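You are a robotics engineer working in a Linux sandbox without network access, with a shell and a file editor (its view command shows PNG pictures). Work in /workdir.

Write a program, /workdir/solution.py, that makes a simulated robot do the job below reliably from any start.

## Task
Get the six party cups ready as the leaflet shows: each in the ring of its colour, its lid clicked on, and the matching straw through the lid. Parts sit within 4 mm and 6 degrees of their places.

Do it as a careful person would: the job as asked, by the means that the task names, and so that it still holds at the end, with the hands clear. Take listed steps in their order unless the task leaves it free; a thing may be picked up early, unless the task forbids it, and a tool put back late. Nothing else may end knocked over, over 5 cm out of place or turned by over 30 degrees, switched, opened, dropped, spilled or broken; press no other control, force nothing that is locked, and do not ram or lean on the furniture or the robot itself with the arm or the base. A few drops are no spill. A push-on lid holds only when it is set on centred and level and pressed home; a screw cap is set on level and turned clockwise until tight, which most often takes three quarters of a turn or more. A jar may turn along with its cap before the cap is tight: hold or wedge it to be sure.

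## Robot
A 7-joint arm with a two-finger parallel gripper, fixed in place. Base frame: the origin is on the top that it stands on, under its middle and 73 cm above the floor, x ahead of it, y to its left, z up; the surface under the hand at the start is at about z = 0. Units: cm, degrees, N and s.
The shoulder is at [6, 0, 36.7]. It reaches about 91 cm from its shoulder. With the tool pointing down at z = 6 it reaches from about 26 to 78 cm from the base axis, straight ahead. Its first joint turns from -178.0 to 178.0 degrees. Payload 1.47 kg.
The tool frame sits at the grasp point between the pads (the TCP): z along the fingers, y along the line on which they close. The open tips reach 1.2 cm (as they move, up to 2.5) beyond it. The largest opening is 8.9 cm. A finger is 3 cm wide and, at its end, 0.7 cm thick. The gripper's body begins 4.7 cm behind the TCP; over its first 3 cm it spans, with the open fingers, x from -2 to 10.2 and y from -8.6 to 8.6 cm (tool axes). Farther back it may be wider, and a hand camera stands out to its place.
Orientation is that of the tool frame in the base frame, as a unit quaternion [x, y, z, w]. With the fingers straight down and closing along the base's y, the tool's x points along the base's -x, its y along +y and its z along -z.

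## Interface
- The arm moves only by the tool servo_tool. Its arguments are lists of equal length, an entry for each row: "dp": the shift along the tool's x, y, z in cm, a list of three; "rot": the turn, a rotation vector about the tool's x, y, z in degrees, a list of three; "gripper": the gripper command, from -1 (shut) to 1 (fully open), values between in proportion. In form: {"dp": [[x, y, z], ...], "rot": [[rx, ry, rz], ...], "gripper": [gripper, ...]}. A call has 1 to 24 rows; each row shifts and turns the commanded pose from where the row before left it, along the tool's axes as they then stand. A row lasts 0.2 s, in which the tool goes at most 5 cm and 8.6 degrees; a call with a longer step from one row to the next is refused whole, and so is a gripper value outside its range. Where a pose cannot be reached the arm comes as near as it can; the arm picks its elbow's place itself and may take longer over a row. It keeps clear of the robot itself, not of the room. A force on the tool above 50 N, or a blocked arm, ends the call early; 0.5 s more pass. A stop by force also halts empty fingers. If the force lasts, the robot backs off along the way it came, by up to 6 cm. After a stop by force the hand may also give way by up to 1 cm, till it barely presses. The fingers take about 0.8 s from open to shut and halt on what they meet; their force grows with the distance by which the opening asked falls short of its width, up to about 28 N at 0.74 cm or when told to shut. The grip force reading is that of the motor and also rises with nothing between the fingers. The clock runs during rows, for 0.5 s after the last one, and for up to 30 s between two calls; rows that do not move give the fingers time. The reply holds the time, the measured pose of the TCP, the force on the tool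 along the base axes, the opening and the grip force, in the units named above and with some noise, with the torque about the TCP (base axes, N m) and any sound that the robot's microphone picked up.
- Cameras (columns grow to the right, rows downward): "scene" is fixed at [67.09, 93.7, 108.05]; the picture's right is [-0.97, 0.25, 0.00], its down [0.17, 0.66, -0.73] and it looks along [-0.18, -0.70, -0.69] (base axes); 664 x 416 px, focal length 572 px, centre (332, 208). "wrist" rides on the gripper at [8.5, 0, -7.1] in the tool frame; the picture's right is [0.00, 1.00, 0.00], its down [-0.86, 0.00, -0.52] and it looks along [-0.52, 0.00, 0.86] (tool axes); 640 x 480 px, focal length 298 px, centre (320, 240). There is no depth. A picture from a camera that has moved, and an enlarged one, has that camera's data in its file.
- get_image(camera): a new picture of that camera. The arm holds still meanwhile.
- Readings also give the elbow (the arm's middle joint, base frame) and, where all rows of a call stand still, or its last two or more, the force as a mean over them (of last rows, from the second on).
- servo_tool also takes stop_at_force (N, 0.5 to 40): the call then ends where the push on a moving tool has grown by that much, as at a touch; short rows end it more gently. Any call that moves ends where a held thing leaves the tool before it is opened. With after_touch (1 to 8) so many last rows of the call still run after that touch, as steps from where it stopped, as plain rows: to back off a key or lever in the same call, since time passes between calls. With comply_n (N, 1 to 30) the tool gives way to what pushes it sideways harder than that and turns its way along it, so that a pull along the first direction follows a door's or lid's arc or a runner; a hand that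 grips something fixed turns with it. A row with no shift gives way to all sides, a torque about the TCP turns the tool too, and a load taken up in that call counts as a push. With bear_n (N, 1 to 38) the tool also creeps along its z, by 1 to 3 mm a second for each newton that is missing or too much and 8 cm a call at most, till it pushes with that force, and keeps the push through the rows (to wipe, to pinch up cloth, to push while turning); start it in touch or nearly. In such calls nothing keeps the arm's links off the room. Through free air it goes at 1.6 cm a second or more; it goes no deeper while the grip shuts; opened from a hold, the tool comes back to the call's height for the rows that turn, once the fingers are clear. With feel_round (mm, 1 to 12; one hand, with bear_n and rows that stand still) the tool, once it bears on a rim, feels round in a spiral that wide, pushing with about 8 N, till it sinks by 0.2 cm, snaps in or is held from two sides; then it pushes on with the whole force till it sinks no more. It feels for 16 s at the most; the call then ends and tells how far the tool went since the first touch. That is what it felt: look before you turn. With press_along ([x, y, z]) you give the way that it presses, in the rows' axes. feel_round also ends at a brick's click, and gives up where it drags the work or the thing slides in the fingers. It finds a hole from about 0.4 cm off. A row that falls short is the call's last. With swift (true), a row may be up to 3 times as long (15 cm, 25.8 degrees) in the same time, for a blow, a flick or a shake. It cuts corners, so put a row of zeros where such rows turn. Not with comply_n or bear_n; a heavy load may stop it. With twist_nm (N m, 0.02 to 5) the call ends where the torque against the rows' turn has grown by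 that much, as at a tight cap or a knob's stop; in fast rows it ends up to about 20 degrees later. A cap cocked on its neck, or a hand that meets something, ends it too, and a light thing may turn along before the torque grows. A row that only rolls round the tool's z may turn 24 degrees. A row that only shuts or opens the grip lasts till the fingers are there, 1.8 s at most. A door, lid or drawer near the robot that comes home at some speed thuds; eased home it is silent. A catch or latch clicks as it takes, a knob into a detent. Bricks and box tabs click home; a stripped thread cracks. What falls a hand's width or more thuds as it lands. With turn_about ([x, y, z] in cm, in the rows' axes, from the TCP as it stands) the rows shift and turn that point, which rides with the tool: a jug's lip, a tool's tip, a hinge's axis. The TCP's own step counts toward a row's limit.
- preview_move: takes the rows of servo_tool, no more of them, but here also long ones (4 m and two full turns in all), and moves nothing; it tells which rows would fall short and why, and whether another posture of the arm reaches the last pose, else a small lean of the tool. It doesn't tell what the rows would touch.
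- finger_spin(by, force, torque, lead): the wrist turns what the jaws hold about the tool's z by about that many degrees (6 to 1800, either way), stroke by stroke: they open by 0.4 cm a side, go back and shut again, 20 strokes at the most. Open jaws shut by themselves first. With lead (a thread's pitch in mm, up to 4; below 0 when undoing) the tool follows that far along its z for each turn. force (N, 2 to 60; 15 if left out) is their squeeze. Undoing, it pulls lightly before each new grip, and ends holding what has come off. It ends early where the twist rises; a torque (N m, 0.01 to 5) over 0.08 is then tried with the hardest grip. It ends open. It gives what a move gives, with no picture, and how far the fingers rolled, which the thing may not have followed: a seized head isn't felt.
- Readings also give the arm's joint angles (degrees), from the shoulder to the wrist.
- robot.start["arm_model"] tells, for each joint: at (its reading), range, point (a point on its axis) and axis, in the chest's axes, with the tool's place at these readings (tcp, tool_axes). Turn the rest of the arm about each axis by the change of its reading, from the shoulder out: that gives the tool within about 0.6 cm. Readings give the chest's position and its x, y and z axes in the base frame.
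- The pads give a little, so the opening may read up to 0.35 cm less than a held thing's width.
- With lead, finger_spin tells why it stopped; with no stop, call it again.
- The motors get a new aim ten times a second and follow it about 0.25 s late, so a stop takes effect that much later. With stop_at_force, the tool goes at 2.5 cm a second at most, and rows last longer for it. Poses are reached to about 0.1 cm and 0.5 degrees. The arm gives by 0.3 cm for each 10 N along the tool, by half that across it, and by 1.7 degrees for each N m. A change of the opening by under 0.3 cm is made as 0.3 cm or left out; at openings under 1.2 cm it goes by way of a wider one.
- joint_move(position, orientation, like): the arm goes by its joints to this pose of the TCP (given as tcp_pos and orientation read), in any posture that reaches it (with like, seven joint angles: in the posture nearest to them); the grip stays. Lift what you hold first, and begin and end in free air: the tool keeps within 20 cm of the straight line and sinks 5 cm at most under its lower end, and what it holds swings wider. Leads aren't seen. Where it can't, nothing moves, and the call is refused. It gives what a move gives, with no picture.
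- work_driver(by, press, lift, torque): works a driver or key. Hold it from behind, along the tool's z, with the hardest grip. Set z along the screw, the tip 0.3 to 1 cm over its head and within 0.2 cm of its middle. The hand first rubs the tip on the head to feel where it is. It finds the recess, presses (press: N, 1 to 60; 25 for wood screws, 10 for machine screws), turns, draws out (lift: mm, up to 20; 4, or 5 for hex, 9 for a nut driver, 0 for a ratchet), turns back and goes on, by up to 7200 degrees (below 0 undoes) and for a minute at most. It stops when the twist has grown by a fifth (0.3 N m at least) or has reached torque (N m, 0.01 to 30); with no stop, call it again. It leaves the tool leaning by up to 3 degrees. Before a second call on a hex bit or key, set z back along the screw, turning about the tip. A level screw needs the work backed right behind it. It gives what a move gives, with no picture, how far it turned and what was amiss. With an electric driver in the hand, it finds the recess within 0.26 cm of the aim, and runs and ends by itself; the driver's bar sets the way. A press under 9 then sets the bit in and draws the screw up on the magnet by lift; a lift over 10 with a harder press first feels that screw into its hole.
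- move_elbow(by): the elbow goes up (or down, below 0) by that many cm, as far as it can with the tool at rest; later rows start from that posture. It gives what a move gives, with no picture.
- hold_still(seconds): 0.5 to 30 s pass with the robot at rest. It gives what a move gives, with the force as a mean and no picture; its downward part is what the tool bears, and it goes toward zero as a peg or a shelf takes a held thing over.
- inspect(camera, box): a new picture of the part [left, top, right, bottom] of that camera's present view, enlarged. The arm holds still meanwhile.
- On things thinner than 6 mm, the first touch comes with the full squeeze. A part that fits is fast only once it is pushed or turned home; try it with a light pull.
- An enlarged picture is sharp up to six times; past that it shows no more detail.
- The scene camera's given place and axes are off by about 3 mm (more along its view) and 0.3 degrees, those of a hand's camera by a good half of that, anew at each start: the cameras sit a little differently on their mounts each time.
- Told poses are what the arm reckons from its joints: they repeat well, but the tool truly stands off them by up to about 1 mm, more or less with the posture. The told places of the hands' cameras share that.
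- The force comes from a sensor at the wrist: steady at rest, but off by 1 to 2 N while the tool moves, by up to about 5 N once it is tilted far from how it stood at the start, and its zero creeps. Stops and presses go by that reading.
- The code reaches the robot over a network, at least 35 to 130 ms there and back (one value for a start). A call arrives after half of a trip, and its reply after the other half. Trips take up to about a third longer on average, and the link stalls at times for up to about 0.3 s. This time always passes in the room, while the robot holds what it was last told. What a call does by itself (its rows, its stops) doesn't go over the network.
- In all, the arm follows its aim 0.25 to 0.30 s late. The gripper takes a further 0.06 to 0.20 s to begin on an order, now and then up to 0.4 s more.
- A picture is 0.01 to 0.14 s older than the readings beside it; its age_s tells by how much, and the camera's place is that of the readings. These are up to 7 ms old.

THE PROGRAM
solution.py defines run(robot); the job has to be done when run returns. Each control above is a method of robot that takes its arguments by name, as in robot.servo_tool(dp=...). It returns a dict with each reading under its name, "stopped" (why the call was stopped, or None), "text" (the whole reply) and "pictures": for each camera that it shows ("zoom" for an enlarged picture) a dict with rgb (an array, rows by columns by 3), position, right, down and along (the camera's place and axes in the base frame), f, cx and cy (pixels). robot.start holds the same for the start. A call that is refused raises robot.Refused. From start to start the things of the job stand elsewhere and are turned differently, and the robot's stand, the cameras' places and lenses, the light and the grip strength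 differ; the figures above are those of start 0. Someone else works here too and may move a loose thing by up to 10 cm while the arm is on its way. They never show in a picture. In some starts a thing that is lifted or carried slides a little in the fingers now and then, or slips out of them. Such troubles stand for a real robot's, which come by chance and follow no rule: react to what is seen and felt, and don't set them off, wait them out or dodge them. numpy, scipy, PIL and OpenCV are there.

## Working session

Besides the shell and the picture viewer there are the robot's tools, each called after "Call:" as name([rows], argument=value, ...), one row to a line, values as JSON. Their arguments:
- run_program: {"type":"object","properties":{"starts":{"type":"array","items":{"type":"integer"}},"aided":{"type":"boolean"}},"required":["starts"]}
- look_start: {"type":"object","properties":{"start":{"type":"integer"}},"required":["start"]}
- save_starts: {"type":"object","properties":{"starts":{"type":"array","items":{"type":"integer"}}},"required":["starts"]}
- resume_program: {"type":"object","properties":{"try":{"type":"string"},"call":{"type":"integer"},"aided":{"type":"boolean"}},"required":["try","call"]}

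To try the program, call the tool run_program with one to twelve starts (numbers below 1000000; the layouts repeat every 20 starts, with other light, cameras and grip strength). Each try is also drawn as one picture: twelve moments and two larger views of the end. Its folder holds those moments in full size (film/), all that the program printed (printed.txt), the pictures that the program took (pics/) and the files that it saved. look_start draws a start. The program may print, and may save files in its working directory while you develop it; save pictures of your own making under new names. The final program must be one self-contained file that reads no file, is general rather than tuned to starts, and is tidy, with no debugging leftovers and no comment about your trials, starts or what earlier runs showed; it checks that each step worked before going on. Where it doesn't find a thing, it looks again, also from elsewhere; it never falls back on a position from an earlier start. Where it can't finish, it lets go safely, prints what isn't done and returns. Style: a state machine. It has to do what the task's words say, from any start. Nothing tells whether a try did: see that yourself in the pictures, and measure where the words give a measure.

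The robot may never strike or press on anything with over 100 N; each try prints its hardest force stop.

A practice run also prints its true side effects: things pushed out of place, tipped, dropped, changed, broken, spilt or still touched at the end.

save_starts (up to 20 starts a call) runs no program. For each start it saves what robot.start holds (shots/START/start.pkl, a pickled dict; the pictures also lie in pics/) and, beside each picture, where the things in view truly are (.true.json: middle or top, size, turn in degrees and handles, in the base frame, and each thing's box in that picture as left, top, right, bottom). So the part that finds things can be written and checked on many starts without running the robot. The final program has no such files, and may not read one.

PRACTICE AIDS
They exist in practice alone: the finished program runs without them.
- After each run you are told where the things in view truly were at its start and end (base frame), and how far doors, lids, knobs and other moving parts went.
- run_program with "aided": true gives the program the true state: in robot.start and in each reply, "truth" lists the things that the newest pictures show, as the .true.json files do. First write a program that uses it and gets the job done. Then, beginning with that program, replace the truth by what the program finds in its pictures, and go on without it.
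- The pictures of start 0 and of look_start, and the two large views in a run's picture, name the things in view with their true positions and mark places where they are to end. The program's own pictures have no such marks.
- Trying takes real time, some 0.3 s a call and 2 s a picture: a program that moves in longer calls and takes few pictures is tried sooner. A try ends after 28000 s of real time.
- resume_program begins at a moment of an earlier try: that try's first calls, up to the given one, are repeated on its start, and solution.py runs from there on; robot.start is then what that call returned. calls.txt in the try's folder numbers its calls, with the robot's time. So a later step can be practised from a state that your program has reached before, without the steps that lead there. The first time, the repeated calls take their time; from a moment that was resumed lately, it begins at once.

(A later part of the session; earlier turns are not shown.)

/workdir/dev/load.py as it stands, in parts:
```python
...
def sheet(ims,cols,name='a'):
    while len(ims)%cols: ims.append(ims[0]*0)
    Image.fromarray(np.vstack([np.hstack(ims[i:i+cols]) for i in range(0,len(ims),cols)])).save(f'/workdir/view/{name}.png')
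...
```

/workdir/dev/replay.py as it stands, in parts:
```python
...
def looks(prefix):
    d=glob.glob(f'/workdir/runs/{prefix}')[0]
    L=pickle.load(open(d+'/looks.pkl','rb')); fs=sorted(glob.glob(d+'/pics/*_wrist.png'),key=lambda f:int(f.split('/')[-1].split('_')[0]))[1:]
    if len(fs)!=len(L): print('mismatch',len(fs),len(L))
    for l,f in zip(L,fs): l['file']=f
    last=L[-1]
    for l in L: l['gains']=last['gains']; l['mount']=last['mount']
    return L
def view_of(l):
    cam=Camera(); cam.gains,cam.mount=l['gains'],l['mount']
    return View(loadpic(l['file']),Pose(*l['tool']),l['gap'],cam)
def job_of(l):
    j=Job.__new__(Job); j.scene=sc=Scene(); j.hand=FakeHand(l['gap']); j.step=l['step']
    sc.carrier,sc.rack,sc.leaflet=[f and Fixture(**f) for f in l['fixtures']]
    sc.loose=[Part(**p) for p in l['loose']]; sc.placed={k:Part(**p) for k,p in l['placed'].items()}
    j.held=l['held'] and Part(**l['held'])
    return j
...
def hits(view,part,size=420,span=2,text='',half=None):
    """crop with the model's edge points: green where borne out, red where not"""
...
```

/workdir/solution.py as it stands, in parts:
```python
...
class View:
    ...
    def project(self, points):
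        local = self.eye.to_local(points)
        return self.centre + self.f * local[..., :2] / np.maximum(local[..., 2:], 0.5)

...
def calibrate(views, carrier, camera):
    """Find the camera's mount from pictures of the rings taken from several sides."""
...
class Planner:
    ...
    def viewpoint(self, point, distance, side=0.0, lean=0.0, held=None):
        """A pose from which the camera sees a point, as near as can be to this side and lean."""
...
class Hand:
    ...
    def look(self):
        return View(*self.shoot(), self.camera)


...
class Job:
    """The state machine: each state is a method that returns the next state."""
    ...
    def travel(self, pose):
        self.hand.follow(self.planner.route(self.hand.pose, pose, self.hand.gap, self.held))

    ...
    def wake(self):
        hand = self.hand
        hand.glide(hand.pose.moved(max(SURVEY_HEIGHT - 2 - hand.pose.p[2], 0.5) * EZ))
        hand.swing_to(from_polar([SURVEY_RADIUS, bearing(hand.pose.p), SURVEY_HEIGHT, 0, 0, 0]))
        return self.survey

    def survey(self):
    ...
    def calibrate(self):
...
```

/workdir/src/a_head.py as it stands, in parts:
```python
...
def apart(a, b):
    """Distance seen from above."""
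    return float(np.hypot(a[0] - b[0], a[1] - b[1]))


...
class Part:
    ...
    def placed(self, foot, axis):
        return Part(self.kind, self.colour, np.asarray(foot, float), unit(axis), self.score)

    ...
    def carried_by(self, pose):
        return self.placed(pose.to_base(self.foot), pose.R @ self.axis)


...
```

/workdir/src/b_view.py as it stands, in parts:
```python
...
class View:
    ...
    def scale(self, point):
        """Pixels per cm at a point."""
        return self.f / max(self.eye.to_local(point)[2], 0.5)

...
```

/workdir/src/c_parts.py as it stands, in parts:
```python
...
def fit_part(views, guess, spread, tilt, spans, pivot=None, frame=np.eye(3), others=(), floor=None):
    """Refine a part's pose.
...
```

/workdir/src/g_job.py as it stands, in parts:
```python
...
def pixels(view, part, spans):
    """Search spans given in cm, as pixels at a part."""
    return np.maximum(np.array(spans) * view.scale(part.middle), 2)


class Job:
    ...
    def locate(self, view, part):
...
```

```bash
cd /workdir; awk "/== approach \('lid'/{f=1} f" runs/009_start0/trace.txt | cut -c1-190 | grep -v picture; echo; tail -22 runs/009_start4/trace.txt | cut -c1-190 | grep -v picture
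```

```text
== approach ('lid', 'yellow') cpu 29
   #170 servo n17 t261 p[ 19.65 -14.29  11.62] F[-0.1  0.  -0.2] g4.32/0.1 q[  1 -11 -47 166 -19  43   5] 
   locate lid [ 17.14 -13.     0.55] tilt 1.4 s0.82 err [ 0.07 -0.   -0.03] true tilt 0
   grasp lean -20 yaw 327 cost 1.08
== take ('lid', 'yellow') cpu 31
   #172 servo n4 t263 p[ 18.79 -13.98   8.7 ] F[ 0.2 -0.2  0.1] g4.32/0.0 q[  4   0 -49 167  -8  34  -3] 
   #173 servo n12 t266 p[ 17.36 -13.15   4.57] F[-0.1 -0.3 -0.3] g4.32/0.0 q[ -2  14 -35 168  16  22 -20] 
   #174 servo n2 t267 p[ 17.4  -13.15   4.42] F[ 0.2  0.  -0.5] g4.32/0.0 q[ -3  15 -34 168  17  22 -22] 
   #175 servo n2 t269 p[ 17.45 -13.18   4.43] F[ 0.1 -0.1  0.4] g2.72/27.8 q[ -3  15 -34 168  17  22 -22] 
   #176 servo n6 t271 p[ 19.74 -14.59  11.39] F[ 0.1 -0.2 -0.6] g2.72/28.0 q[  7  -9 -54 165 -18  43   3] 
== carry ('lid', 'yellow') cpu 31
   #178 servo n14 t274 p[26.84 -1.56 18.82] F[-0.2 -0.4 -0.4] g2.72/27.8 q[ 24 -24 -30 161 -12  61  10] 
   #179 move_ n0 t275 p[26.8  -1.58 18.81] F[ 0.   0.  -0.4] g2.72/28.0 q[  8 -22 -14 161  -5  60   4] 
   check_hold lid [1.27 0.02 3.48] tilt 157.1 s0.72 axis [-22.33   0.15 -52.77] err [ 0.2  -0.03  0.06] true tilt 1
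   check_carrier [37.67 -2.38] 148.5 s0.50
   check_placed yellow cup [28.86 -1.71  2.16] tilt 1.2 s0.64 err [ 0.17 -0.01 -0.09] true tilt 0
== line_up ('lid', 'yellow') cpu 31
   #181 servo n2 t277 p[28.84 -1.74 18.81] F[ 0.  -0.2 -0.2] g2.72/27.9 q[ 10 -14 -14 155  -4  62   4] 
   #182 servo n4 t278 p[28.85 -1.71 16.02] F[ 0.1 -0.2 -0.3] g2.72/27.8 q[ 10  -9 -15 156  -3  56   2] 
   check_hold lid [1.28 0.02 3.45] tilt 157.3 s0.77 axis [-22.12  -0.14 -52.86] err [0.2  0.01 0.1 ] true tilt 2
   #184 servo n2 t279 p[28.77 -1.7  15.06] F[ 0.5 -0.1 -0.1] g2.72/27.8 q[ 10  -8 -14 157  -2  53   2] 
   #185 servo n2 t280 p[28.87 -1.69 15.05] F[ 0.2 -0.2 -0.2] g2.72/27.5 q[ 10  -8 -15 157  -2  53   2] 
== press_lid ('lid', 'yellow') cpu 31
   #186 servo n4 t282 p[28.87 -1.69 15.05] F[ 0.1 -0.3 -0.2] g2.72/27.7 q[ 10  -8 -15 157  -2  53   2] 
   #187 servo n11 t284 p[28.92 -1.71 13.98] F[ 0.3 -0.6  1.1] g2.72/27.7 q[ 10  -6 -15 157  -2  50   2] stopped in row 8: the force on the tool changed by as much as was asked; the commanded
   #188 servo n4 t285 p[28.97 -1.68 13.95] F[ 0.2 -0.2  5. ] g2.72/27.7 q[ 10  -5 -15 157  -2  50   1] 
   #189 servo n4 t287 p[29.02 -1.72 13.87] F[-1.6 -0.2 13.1] g2.72/27.9 q[ 10  -5 -15 157  -2  50   1] 
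   #190 servo n4 t288 p[29.05 -1.74 13.82] F[-1.4 -0.3 17.1] g2.72/27.7 q[ 10  -5 -15 157  -2  50   1] heard: snap
   #191 servo n4 t290 p[28.85 -1.67 13.85] F[ 0.5 -0.4  1. ] g2.72/28.1 q[ 10  -5 -14 157  -2  50   1] 
== release ('lid', 'yellow') cpu 31
   #192 servo n2 t291 p[28.87 -1.67 13.76] F[ 0.2 -0.1  0.3] g4.32/0.1 q[ 10  -5 -15 157  -1  50   2] 
   #193 servo n5 t292 p[28.8  -1.7  21.32] F[-0.2 -0.2 -0.3] g4.32/0.0 q[  9 -18 -13 154  -4  67   4] 
   check_placed lid [28.41 -1.66 10.01] tilt 1.2 s0.73 err [ 0.14 -0.06  0.04] true tilt 0
== choose ('lid', 'yellow') cpu 32
== approach ('lid', 'orange') cpu 32
   #196 servo n10 t296 p[ 24.44 -23.59  11.66] F[ 0.4  0.1 -0.2] g4.32/0.0 q[ -9  -4 -45 164 -10  18 -47] 
   locate lid [ 24.49 -23.84   0.72] tilt 1.5 s0.82 err [14.37 -4.52  0.15] true tilt 0
   grasp lean 0 yaw 363 cost 0.20
== take ('lid', 'orange') cpu 33
   #198 servo n4 t298 p[ 24.27 -23.72   8.82] F[ 0.   0.1 -0.2] g4.32/0.2 q[ -9   7 -38 164  23  11 -72] 
   #199 servo n12 t301 p[ 24.39 -23.81   4.38] F[ 0.1 -0.3 -0.3] g4.32/0.0 q[ -29   20  -11  157   60    5 -101] 
   #200 servo n2 t302 p[ 24.39 -23.78   4.24] F[ 0.1 -0.3 -0.4] g4.32/0.0 q[ -30   20  -10  156   61    4 -102] 
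   #201 servo n2 t303 p[ 24.39 -23.78   4.24] F[-0.1 -0.3 -0. ] g2.72/28.2 q[ -30   20  -10  156   61    4 -102] 
   #202 servo n6 t305 p[ 24.26 -23.63  11.73] F[ 0.1 -0.1 -0.1] g2.72/28.2 q[ -3  -6 -53 165 -13  17 -46] 
== carry ('lid', 'orange') cpu 33
   #204 servo n13 t309 p[33.   -2.93 18.48] F[-0.2 -0.3 -0.5] g2.72/28.2 q[ -1 -25  -6 167  -4  38  45] 
   check_hold lid [ 0.01 -0.02  3.56] tilt 177.0 s0.83 axis [ -2.61   1.44 -57.22] err [ 4.72 -1.3   4.9 ] true tilt 0
   check_carrier [37.69 -2.39] 148.3 s0.92
   check_placed orange cup [35.75 -6.06  2.18] tilt 0.6 s0.62 err [ 0.03 -0.02 -0.07] true tilt 0
== line_up ('lid', 'orange') cpu 34
   #206 servo n4 t311 p[35.79 -6.1  18.48] F[ 0.2 -0.4 -0.6] g2.72/27.9 q[ -3 -15  -9 158  -4  40  40] 
   #207 servo n4 t312 p[35.86 -6.01 15.84] F[ 0.2 -0.3 -0.4] g2.72/28.2 q[ -2 -10 -10 160  -2  33  39] 
   check_hold lid [ 0.01 -0.    3.56] tilt 177.3 s0.80 axis [ -2.62   0.81 -57.23] err [ 7.46 -4.32  2.27] true tilt 0
   #209 servo n2 t313 p[35.84 -6.12 14.99] F[-0.3 -0.4 -0.6] g2.72/27.5 q[ -2  -9 -10 160  -2  31  38] 
   #210 servo n2 t314 p[35.84 -6.06 14.88] F[ 0.1  0.  -0.3] g2.72/27.9 q[ -2  -8 -10 160  -1  30  38] 
== press_lid ('lid', 'orange') cpu 34
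   #211 servo n4 t316 p[35.83 -6.06 14.87] F[ 0.  -0.2 -0.3] g2.72/27.7 q[ -2  -8 -10 160  -1  30  38] 
   #212 servo n11 t318 p[35.83 -6.08 14.21] F[ 0.2 -0.2 -0.6] g2.72/28.4 q[ -2  -7 -10 160   0  29  37] stopped in row 7: the force on the tool changed by as much as was asked; the commanded
== recover ('lid', 'orange') the lid catches on the cup's rim cpu 34

   #186 servo n4 t286 p[ 28.64 -18.11   8.69] F[ 0.2 -0.2  0.2] g4.24/0.1 q[-10   8 -28 157  17  26   6] 
   #187 servo n11 t289 p[ 28.2  -17.55   4.27] F[ 0.1 -0.2  0.2] g4.24/0.2 q[-16  19 -18 155  32  19  -5] 
   #188 servo n2 t290 p[ 28.26 -17.45   4.26] F[ 0.2 -0.2  0.3] g4.24/0.2 q[-16  19 -17 156  33  18  -5] 
   #189 servo n2 t291 p[ 28.27 -17.46   4.28] F[ 0.  -0.2  0.6] g2.81/27.6 q[-16  19 -17 156  33  18  -5] 
   #190 servo n6 t293 p[ 28.32 -17.42  11.8 ] F[ 0.   0.  -0.1] g2.81/28.0 q[ -8  -1 -31 159   5  32  16] 
== carry ('lid', 'yellow') cpu 35
   #192 servo n13 t296 p[28.2  -5.23 18.68] F[ 0.  -0.3  0.6] g2.81/27.7 q[  5 -28 -20 166 -12  52   9] 
   check_hold lid [ 0.86 -0.02  3.51] tilt 168.2 s0.70 axis [-11.65   0.71 -56.1 ] err [ 0.19 -0.06  0.11] true tilt 1
   check_carrier [27.54  2.51] -93.8 s0.83
   check_placed yellow cup [31.25 -6.06  2.19] tilt 0.2 s0.69 err [ 0.04 -0.05 -0.06] true tilt 0
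== line_up ('lid', 'yellow') cpu 35
   #194 servo n4 t298 p[31.17 -5.93 18.73] F[-0.3 -0.1  0.5] g2.81/28.3 q[  7 -20 -20 159 -10  51   8] 
   #195 servo n4 t300 p[31.07 -6.07 15.91] F[-0.1 -0.2  0.4] g2.81/28.2 q[  7 -14 -22 160  -8  44   6] 
   check_hold lid [ 0.86 -0.01  3.51] tilt 167.8 s0.71 axis [-12.13   0.52 -56.  ] err [0.17 0.03 0.03] true tilt 2
   #197 servo n2 t301 p[31.11 -6.   14.87] F[-0.2 -0.1  0.7] g2.81/28.3 q[  8 -11 -22 160  -7  43   6] 
== press_lid ('lid', 'yellow') cpu 35
   #198 servo n4 t302 p[31.11 -5.99 14.88] F[-0.2 -0.1  0.7] g2.81/28.3 q[  8 -11 -22 160  -7  43   6] 
   #199 servo n10 t304 p[31.24 -6.02 14.36] F[-0.1 -0.2  0.5] g2.81/28.6 q[  8 -10 -22 161  -6  41   5] stopped in row 6: the force on the tool changed by as much as was asked; the commanded
== recover ('lid', 'yellow') the lid catches on the cup's rim cpu 35
```

```bash
cd /workdir/dev; cat > t6.py <<'E'
from replay import *
ims=[]
for run,n in (('009_start0',6),('009_start14',0)):
  for l in [l for l in looks(run) if l['step'] and l['step'][0]=='lid'][:]:
    v=view_of(l); j=job_of(l)
    if l['state']=='line_up' : s=j.held.carried_by(v.tool)
    elif l['state']=='release': s=j.scene.placed[l['step']]; s=fit_part([v],s,0.3,1.5,pixels(v,s,(.5,.3,0,0)))
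    elif l['state']=='approach':
        p=min([p for p in j.scene.loose if p.kind=='lid'],key=lambda p:apart(p.foot,v.tool.p)); s=j.locate(v,p)
    else: continue
    ims.append(hits(v,s,640,text='%s %.2f'%(l['state'],s.score),half=v.scale(s.middle)*4))
sheet([ims[i] for i in (0,1,4,7)],2)
E
python3 t6.py
```

```text
(no output)
```

View /workdir/view/a.png

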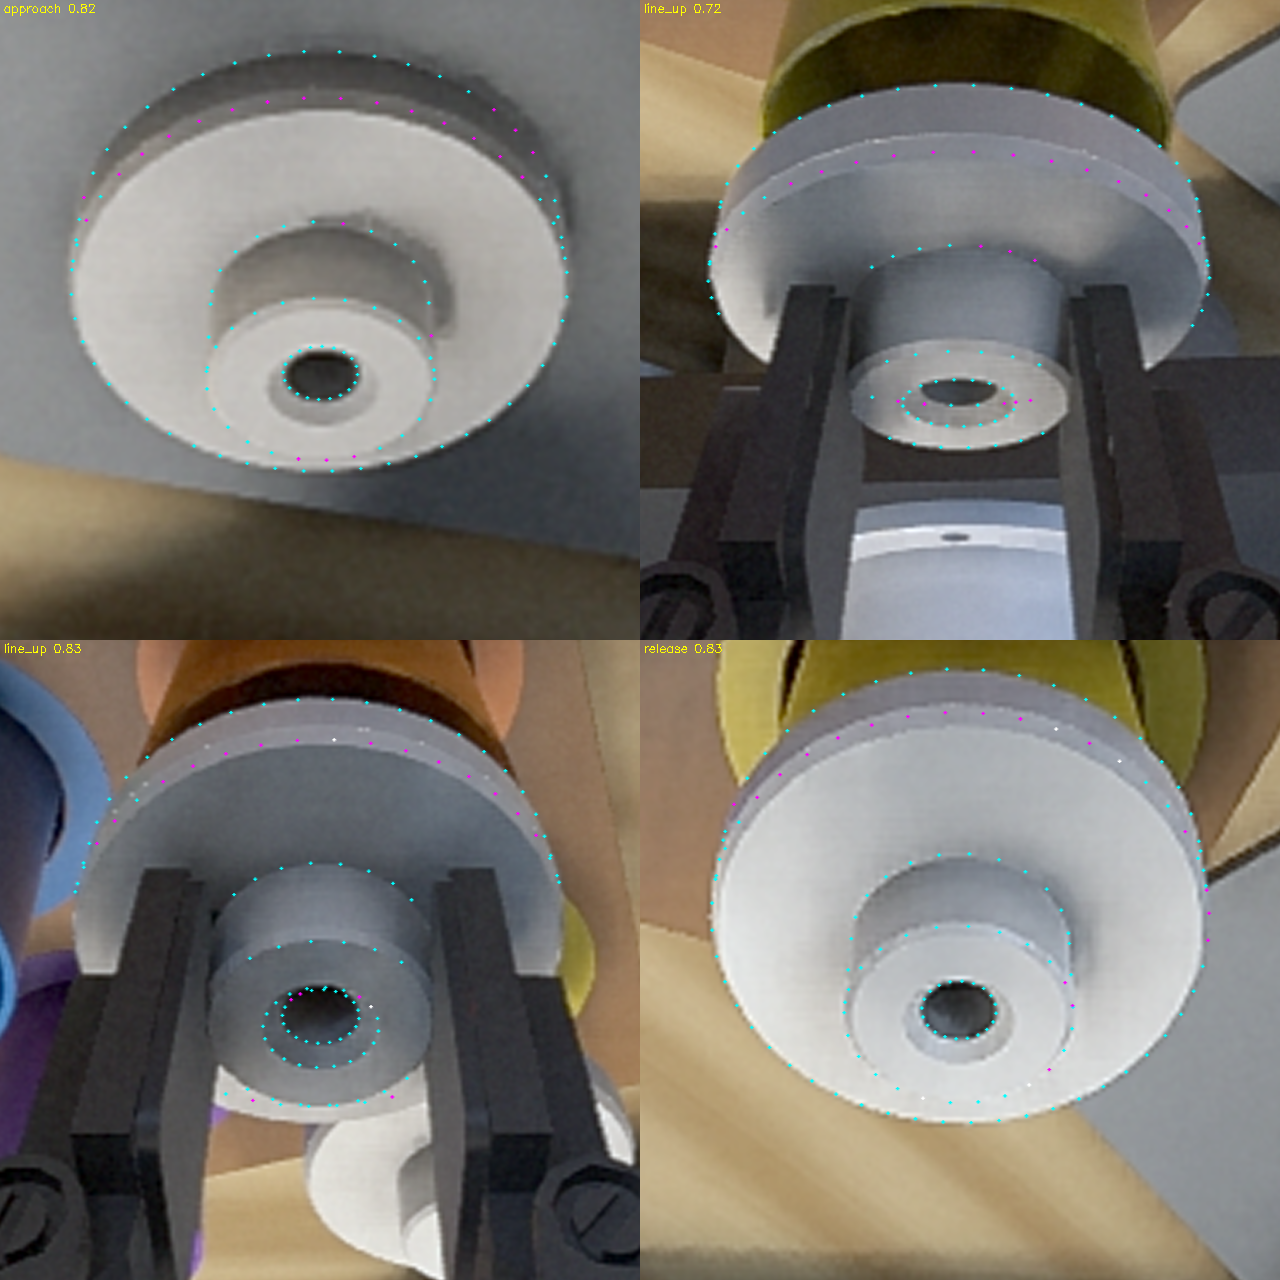

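```bash
cd /workdir; cat src/[a-h]_*.py > solution.py; cat >> solution.py <<'E'

def run(robot):
    import pickle
    j=Job(robot); j.wake(); j.survey(); j.calibrate(); out=[]
    lid=min([p for p in j.scene.loose if p.kind=='lid'],key=lambda p:apart(p.foot,(24.4,-23.8)))
    cup=[p for p in j.scene.loose if p.name=='red cup'][0]
    for part,d,poses in ((lid,17,((120,0),(60,-20),(0,20),(-60,-25),(-130,0))),(cup,22,((130,0),(40,-25),(-40,20),(-130,-20)))):
        for side,lean in poses:
            j.travel(j.planner.viewpoint(part.middle,d,side,lean)); v=j.hand.look()
            c=v.project(part.middle); h=v.scale(part.middle)*(3.8 if part is lid else 6.2)
            z=robot.inspect(camera='wrist',box=[int(c[0]-h*4/3),int(c[1]-h),int(c[0]+h*4/3),int(c[1]+h)])['pictures']['zoom']
            out.append(dict(pic=z,tool=(v.tool.p,v.tool.R),part=vars(part),gains=j.hand.camera.gains,mount=j.hand.camera.mount))
    pickle.dump(out,open('zooms.pkl','wb'))
E
```

```text
(no output)
```

Call:
run_program(starts=[0], aided=true)

```text
start 0: the program ran to its end; ended at 123 s after 91 calls; force stops 0; side effects: none; picture: runs/010_start0/film.png
truly, at the start (base frame, cm): cup carrier middle [37.7, -2.4, 2.9], turned 148.0 degrees; party cup middle [50.6, 10.5, 4.9], turned -115.0 degrees; party straw middle [26.4, -34.2, 8.1], turned -138.0 degrees; party cup middle [52.1, 30.2, 4.6], turned 2.0 degrees; party straw middle [16.5, -43.0, 8.1], turned -138.0 degrees; party cup middle [73.8, 10.2, 4.9], turned 5.0 degrees; party straw middle [33.0, -28.4, 8.1], turned -138.0 degrees; party cup middle [42.8, 21.3, 4.6], turned -49.0 degrees; party straw middle [19.8, -40.1, 8.1], turned -138.0 degrees; party cup middle [73.0, 24.9, 4.6], turned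 8.0 degrees; party straw middle [29.7, -31.3, 8.1], turned -138.0 degrees; party cup middle [67.5, 1.9, 4.9], turned 37.0 degrees; party straw middle [23.1, -37.2, 8.1], turned -138.0 degrees; cup lid middle [17.1, -13.0, 1.7], turned -138.0 degrees; cup lid middle [10.1, -19.3, 1.7], turned -138.0 degrees; cup lid middle [3.1, -25.5, 1.7], turned -138.0 degrees
truly, at the end (base frame, cm): cup carrier middle [37.7, -2.4, 2.9], turned 148.0 degrees; party cup middle [50.6, 10.5, 4.9], turned -115.0 degrees; party straw middle [26.4, -34.2, 8.1], turned -138.0 degrees; party cup middle [52.1, 30.2, 4.6], turned 2.0 degrees; party straw middle [16.5, -43.0, 8.1], turned -138.0 degrees; party cup middle [73.8, 10.2, 4.9], turned 5.0 degrees; party straw middle [33.0, -28.4, 8.1], turned -138.0 degrees; party cup middle [42.8, 21.3, 4.6], turned -49.0 degrees; party straw middle [19.8, -40.1, 8.1], turned -138.0 degrees; party cup middle [73.0, 24.9, 4.6], turned 8.0 degrees; party straw middle [29.7, -31.3, 8.1], turned -138.0 degrees; party cup middle [67.5, 1.9, 4.9], turned 37.0 degrees; party straw middle [23.1, -37.2, 8.1], turned -138.0 degrees; cup lid middle [17.1, -13.0, 1.7], turned -138.0 degrees; cup lid middle [10.1, -19.3, 1.7], turned -138.0 degrees; cup lid middle [3.1, -25.5, 1.7], turned -138.0 degrees
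```

```bash
cd /workdir/dev; cat > t7.py <<'E'
from replay import *
Z=pickle.load(open(glob.glob('/workdir/runs/010*/zooms.pkl')[0],'rb')); ims=[]
for z in Z:
    print(z['pic']['rgb'].shape,z['pic']['f'],z['pic']['position']); ims.append(cv2.resize(np.uint8((z['pic']['rgb']/255.)**0.7*255),(426,320),interpolation=cv2.INTER_AREA))
sheet(ims,3)
E
python3 t7.py
```

```text
(480, 640, 3) 1059.4 [ 23.16 -14.96  16.26]
(480, 640, 3) 1065.3 [ 29.38 -11.3   12.38]
(480, 640, 3) 1065.3 [ 27.64 -23.98  18.43]
(480, 640, 3) 1065.3 [ 11.44 -25.41  12.45]
(480, 640, 3) 1071.3 [ 16.25 -20.26  16.28]
(480, 640, 3) 841.3 [44.34 14.56 25.24]
(480, 640, 3) 840.1 [59.88 24.83 18.51]
(480, 640, 3) 843.8 [51.14 10.18 26.78]
(480, 640, 3) 851.3 [46.59 -3.4  21.45]
```

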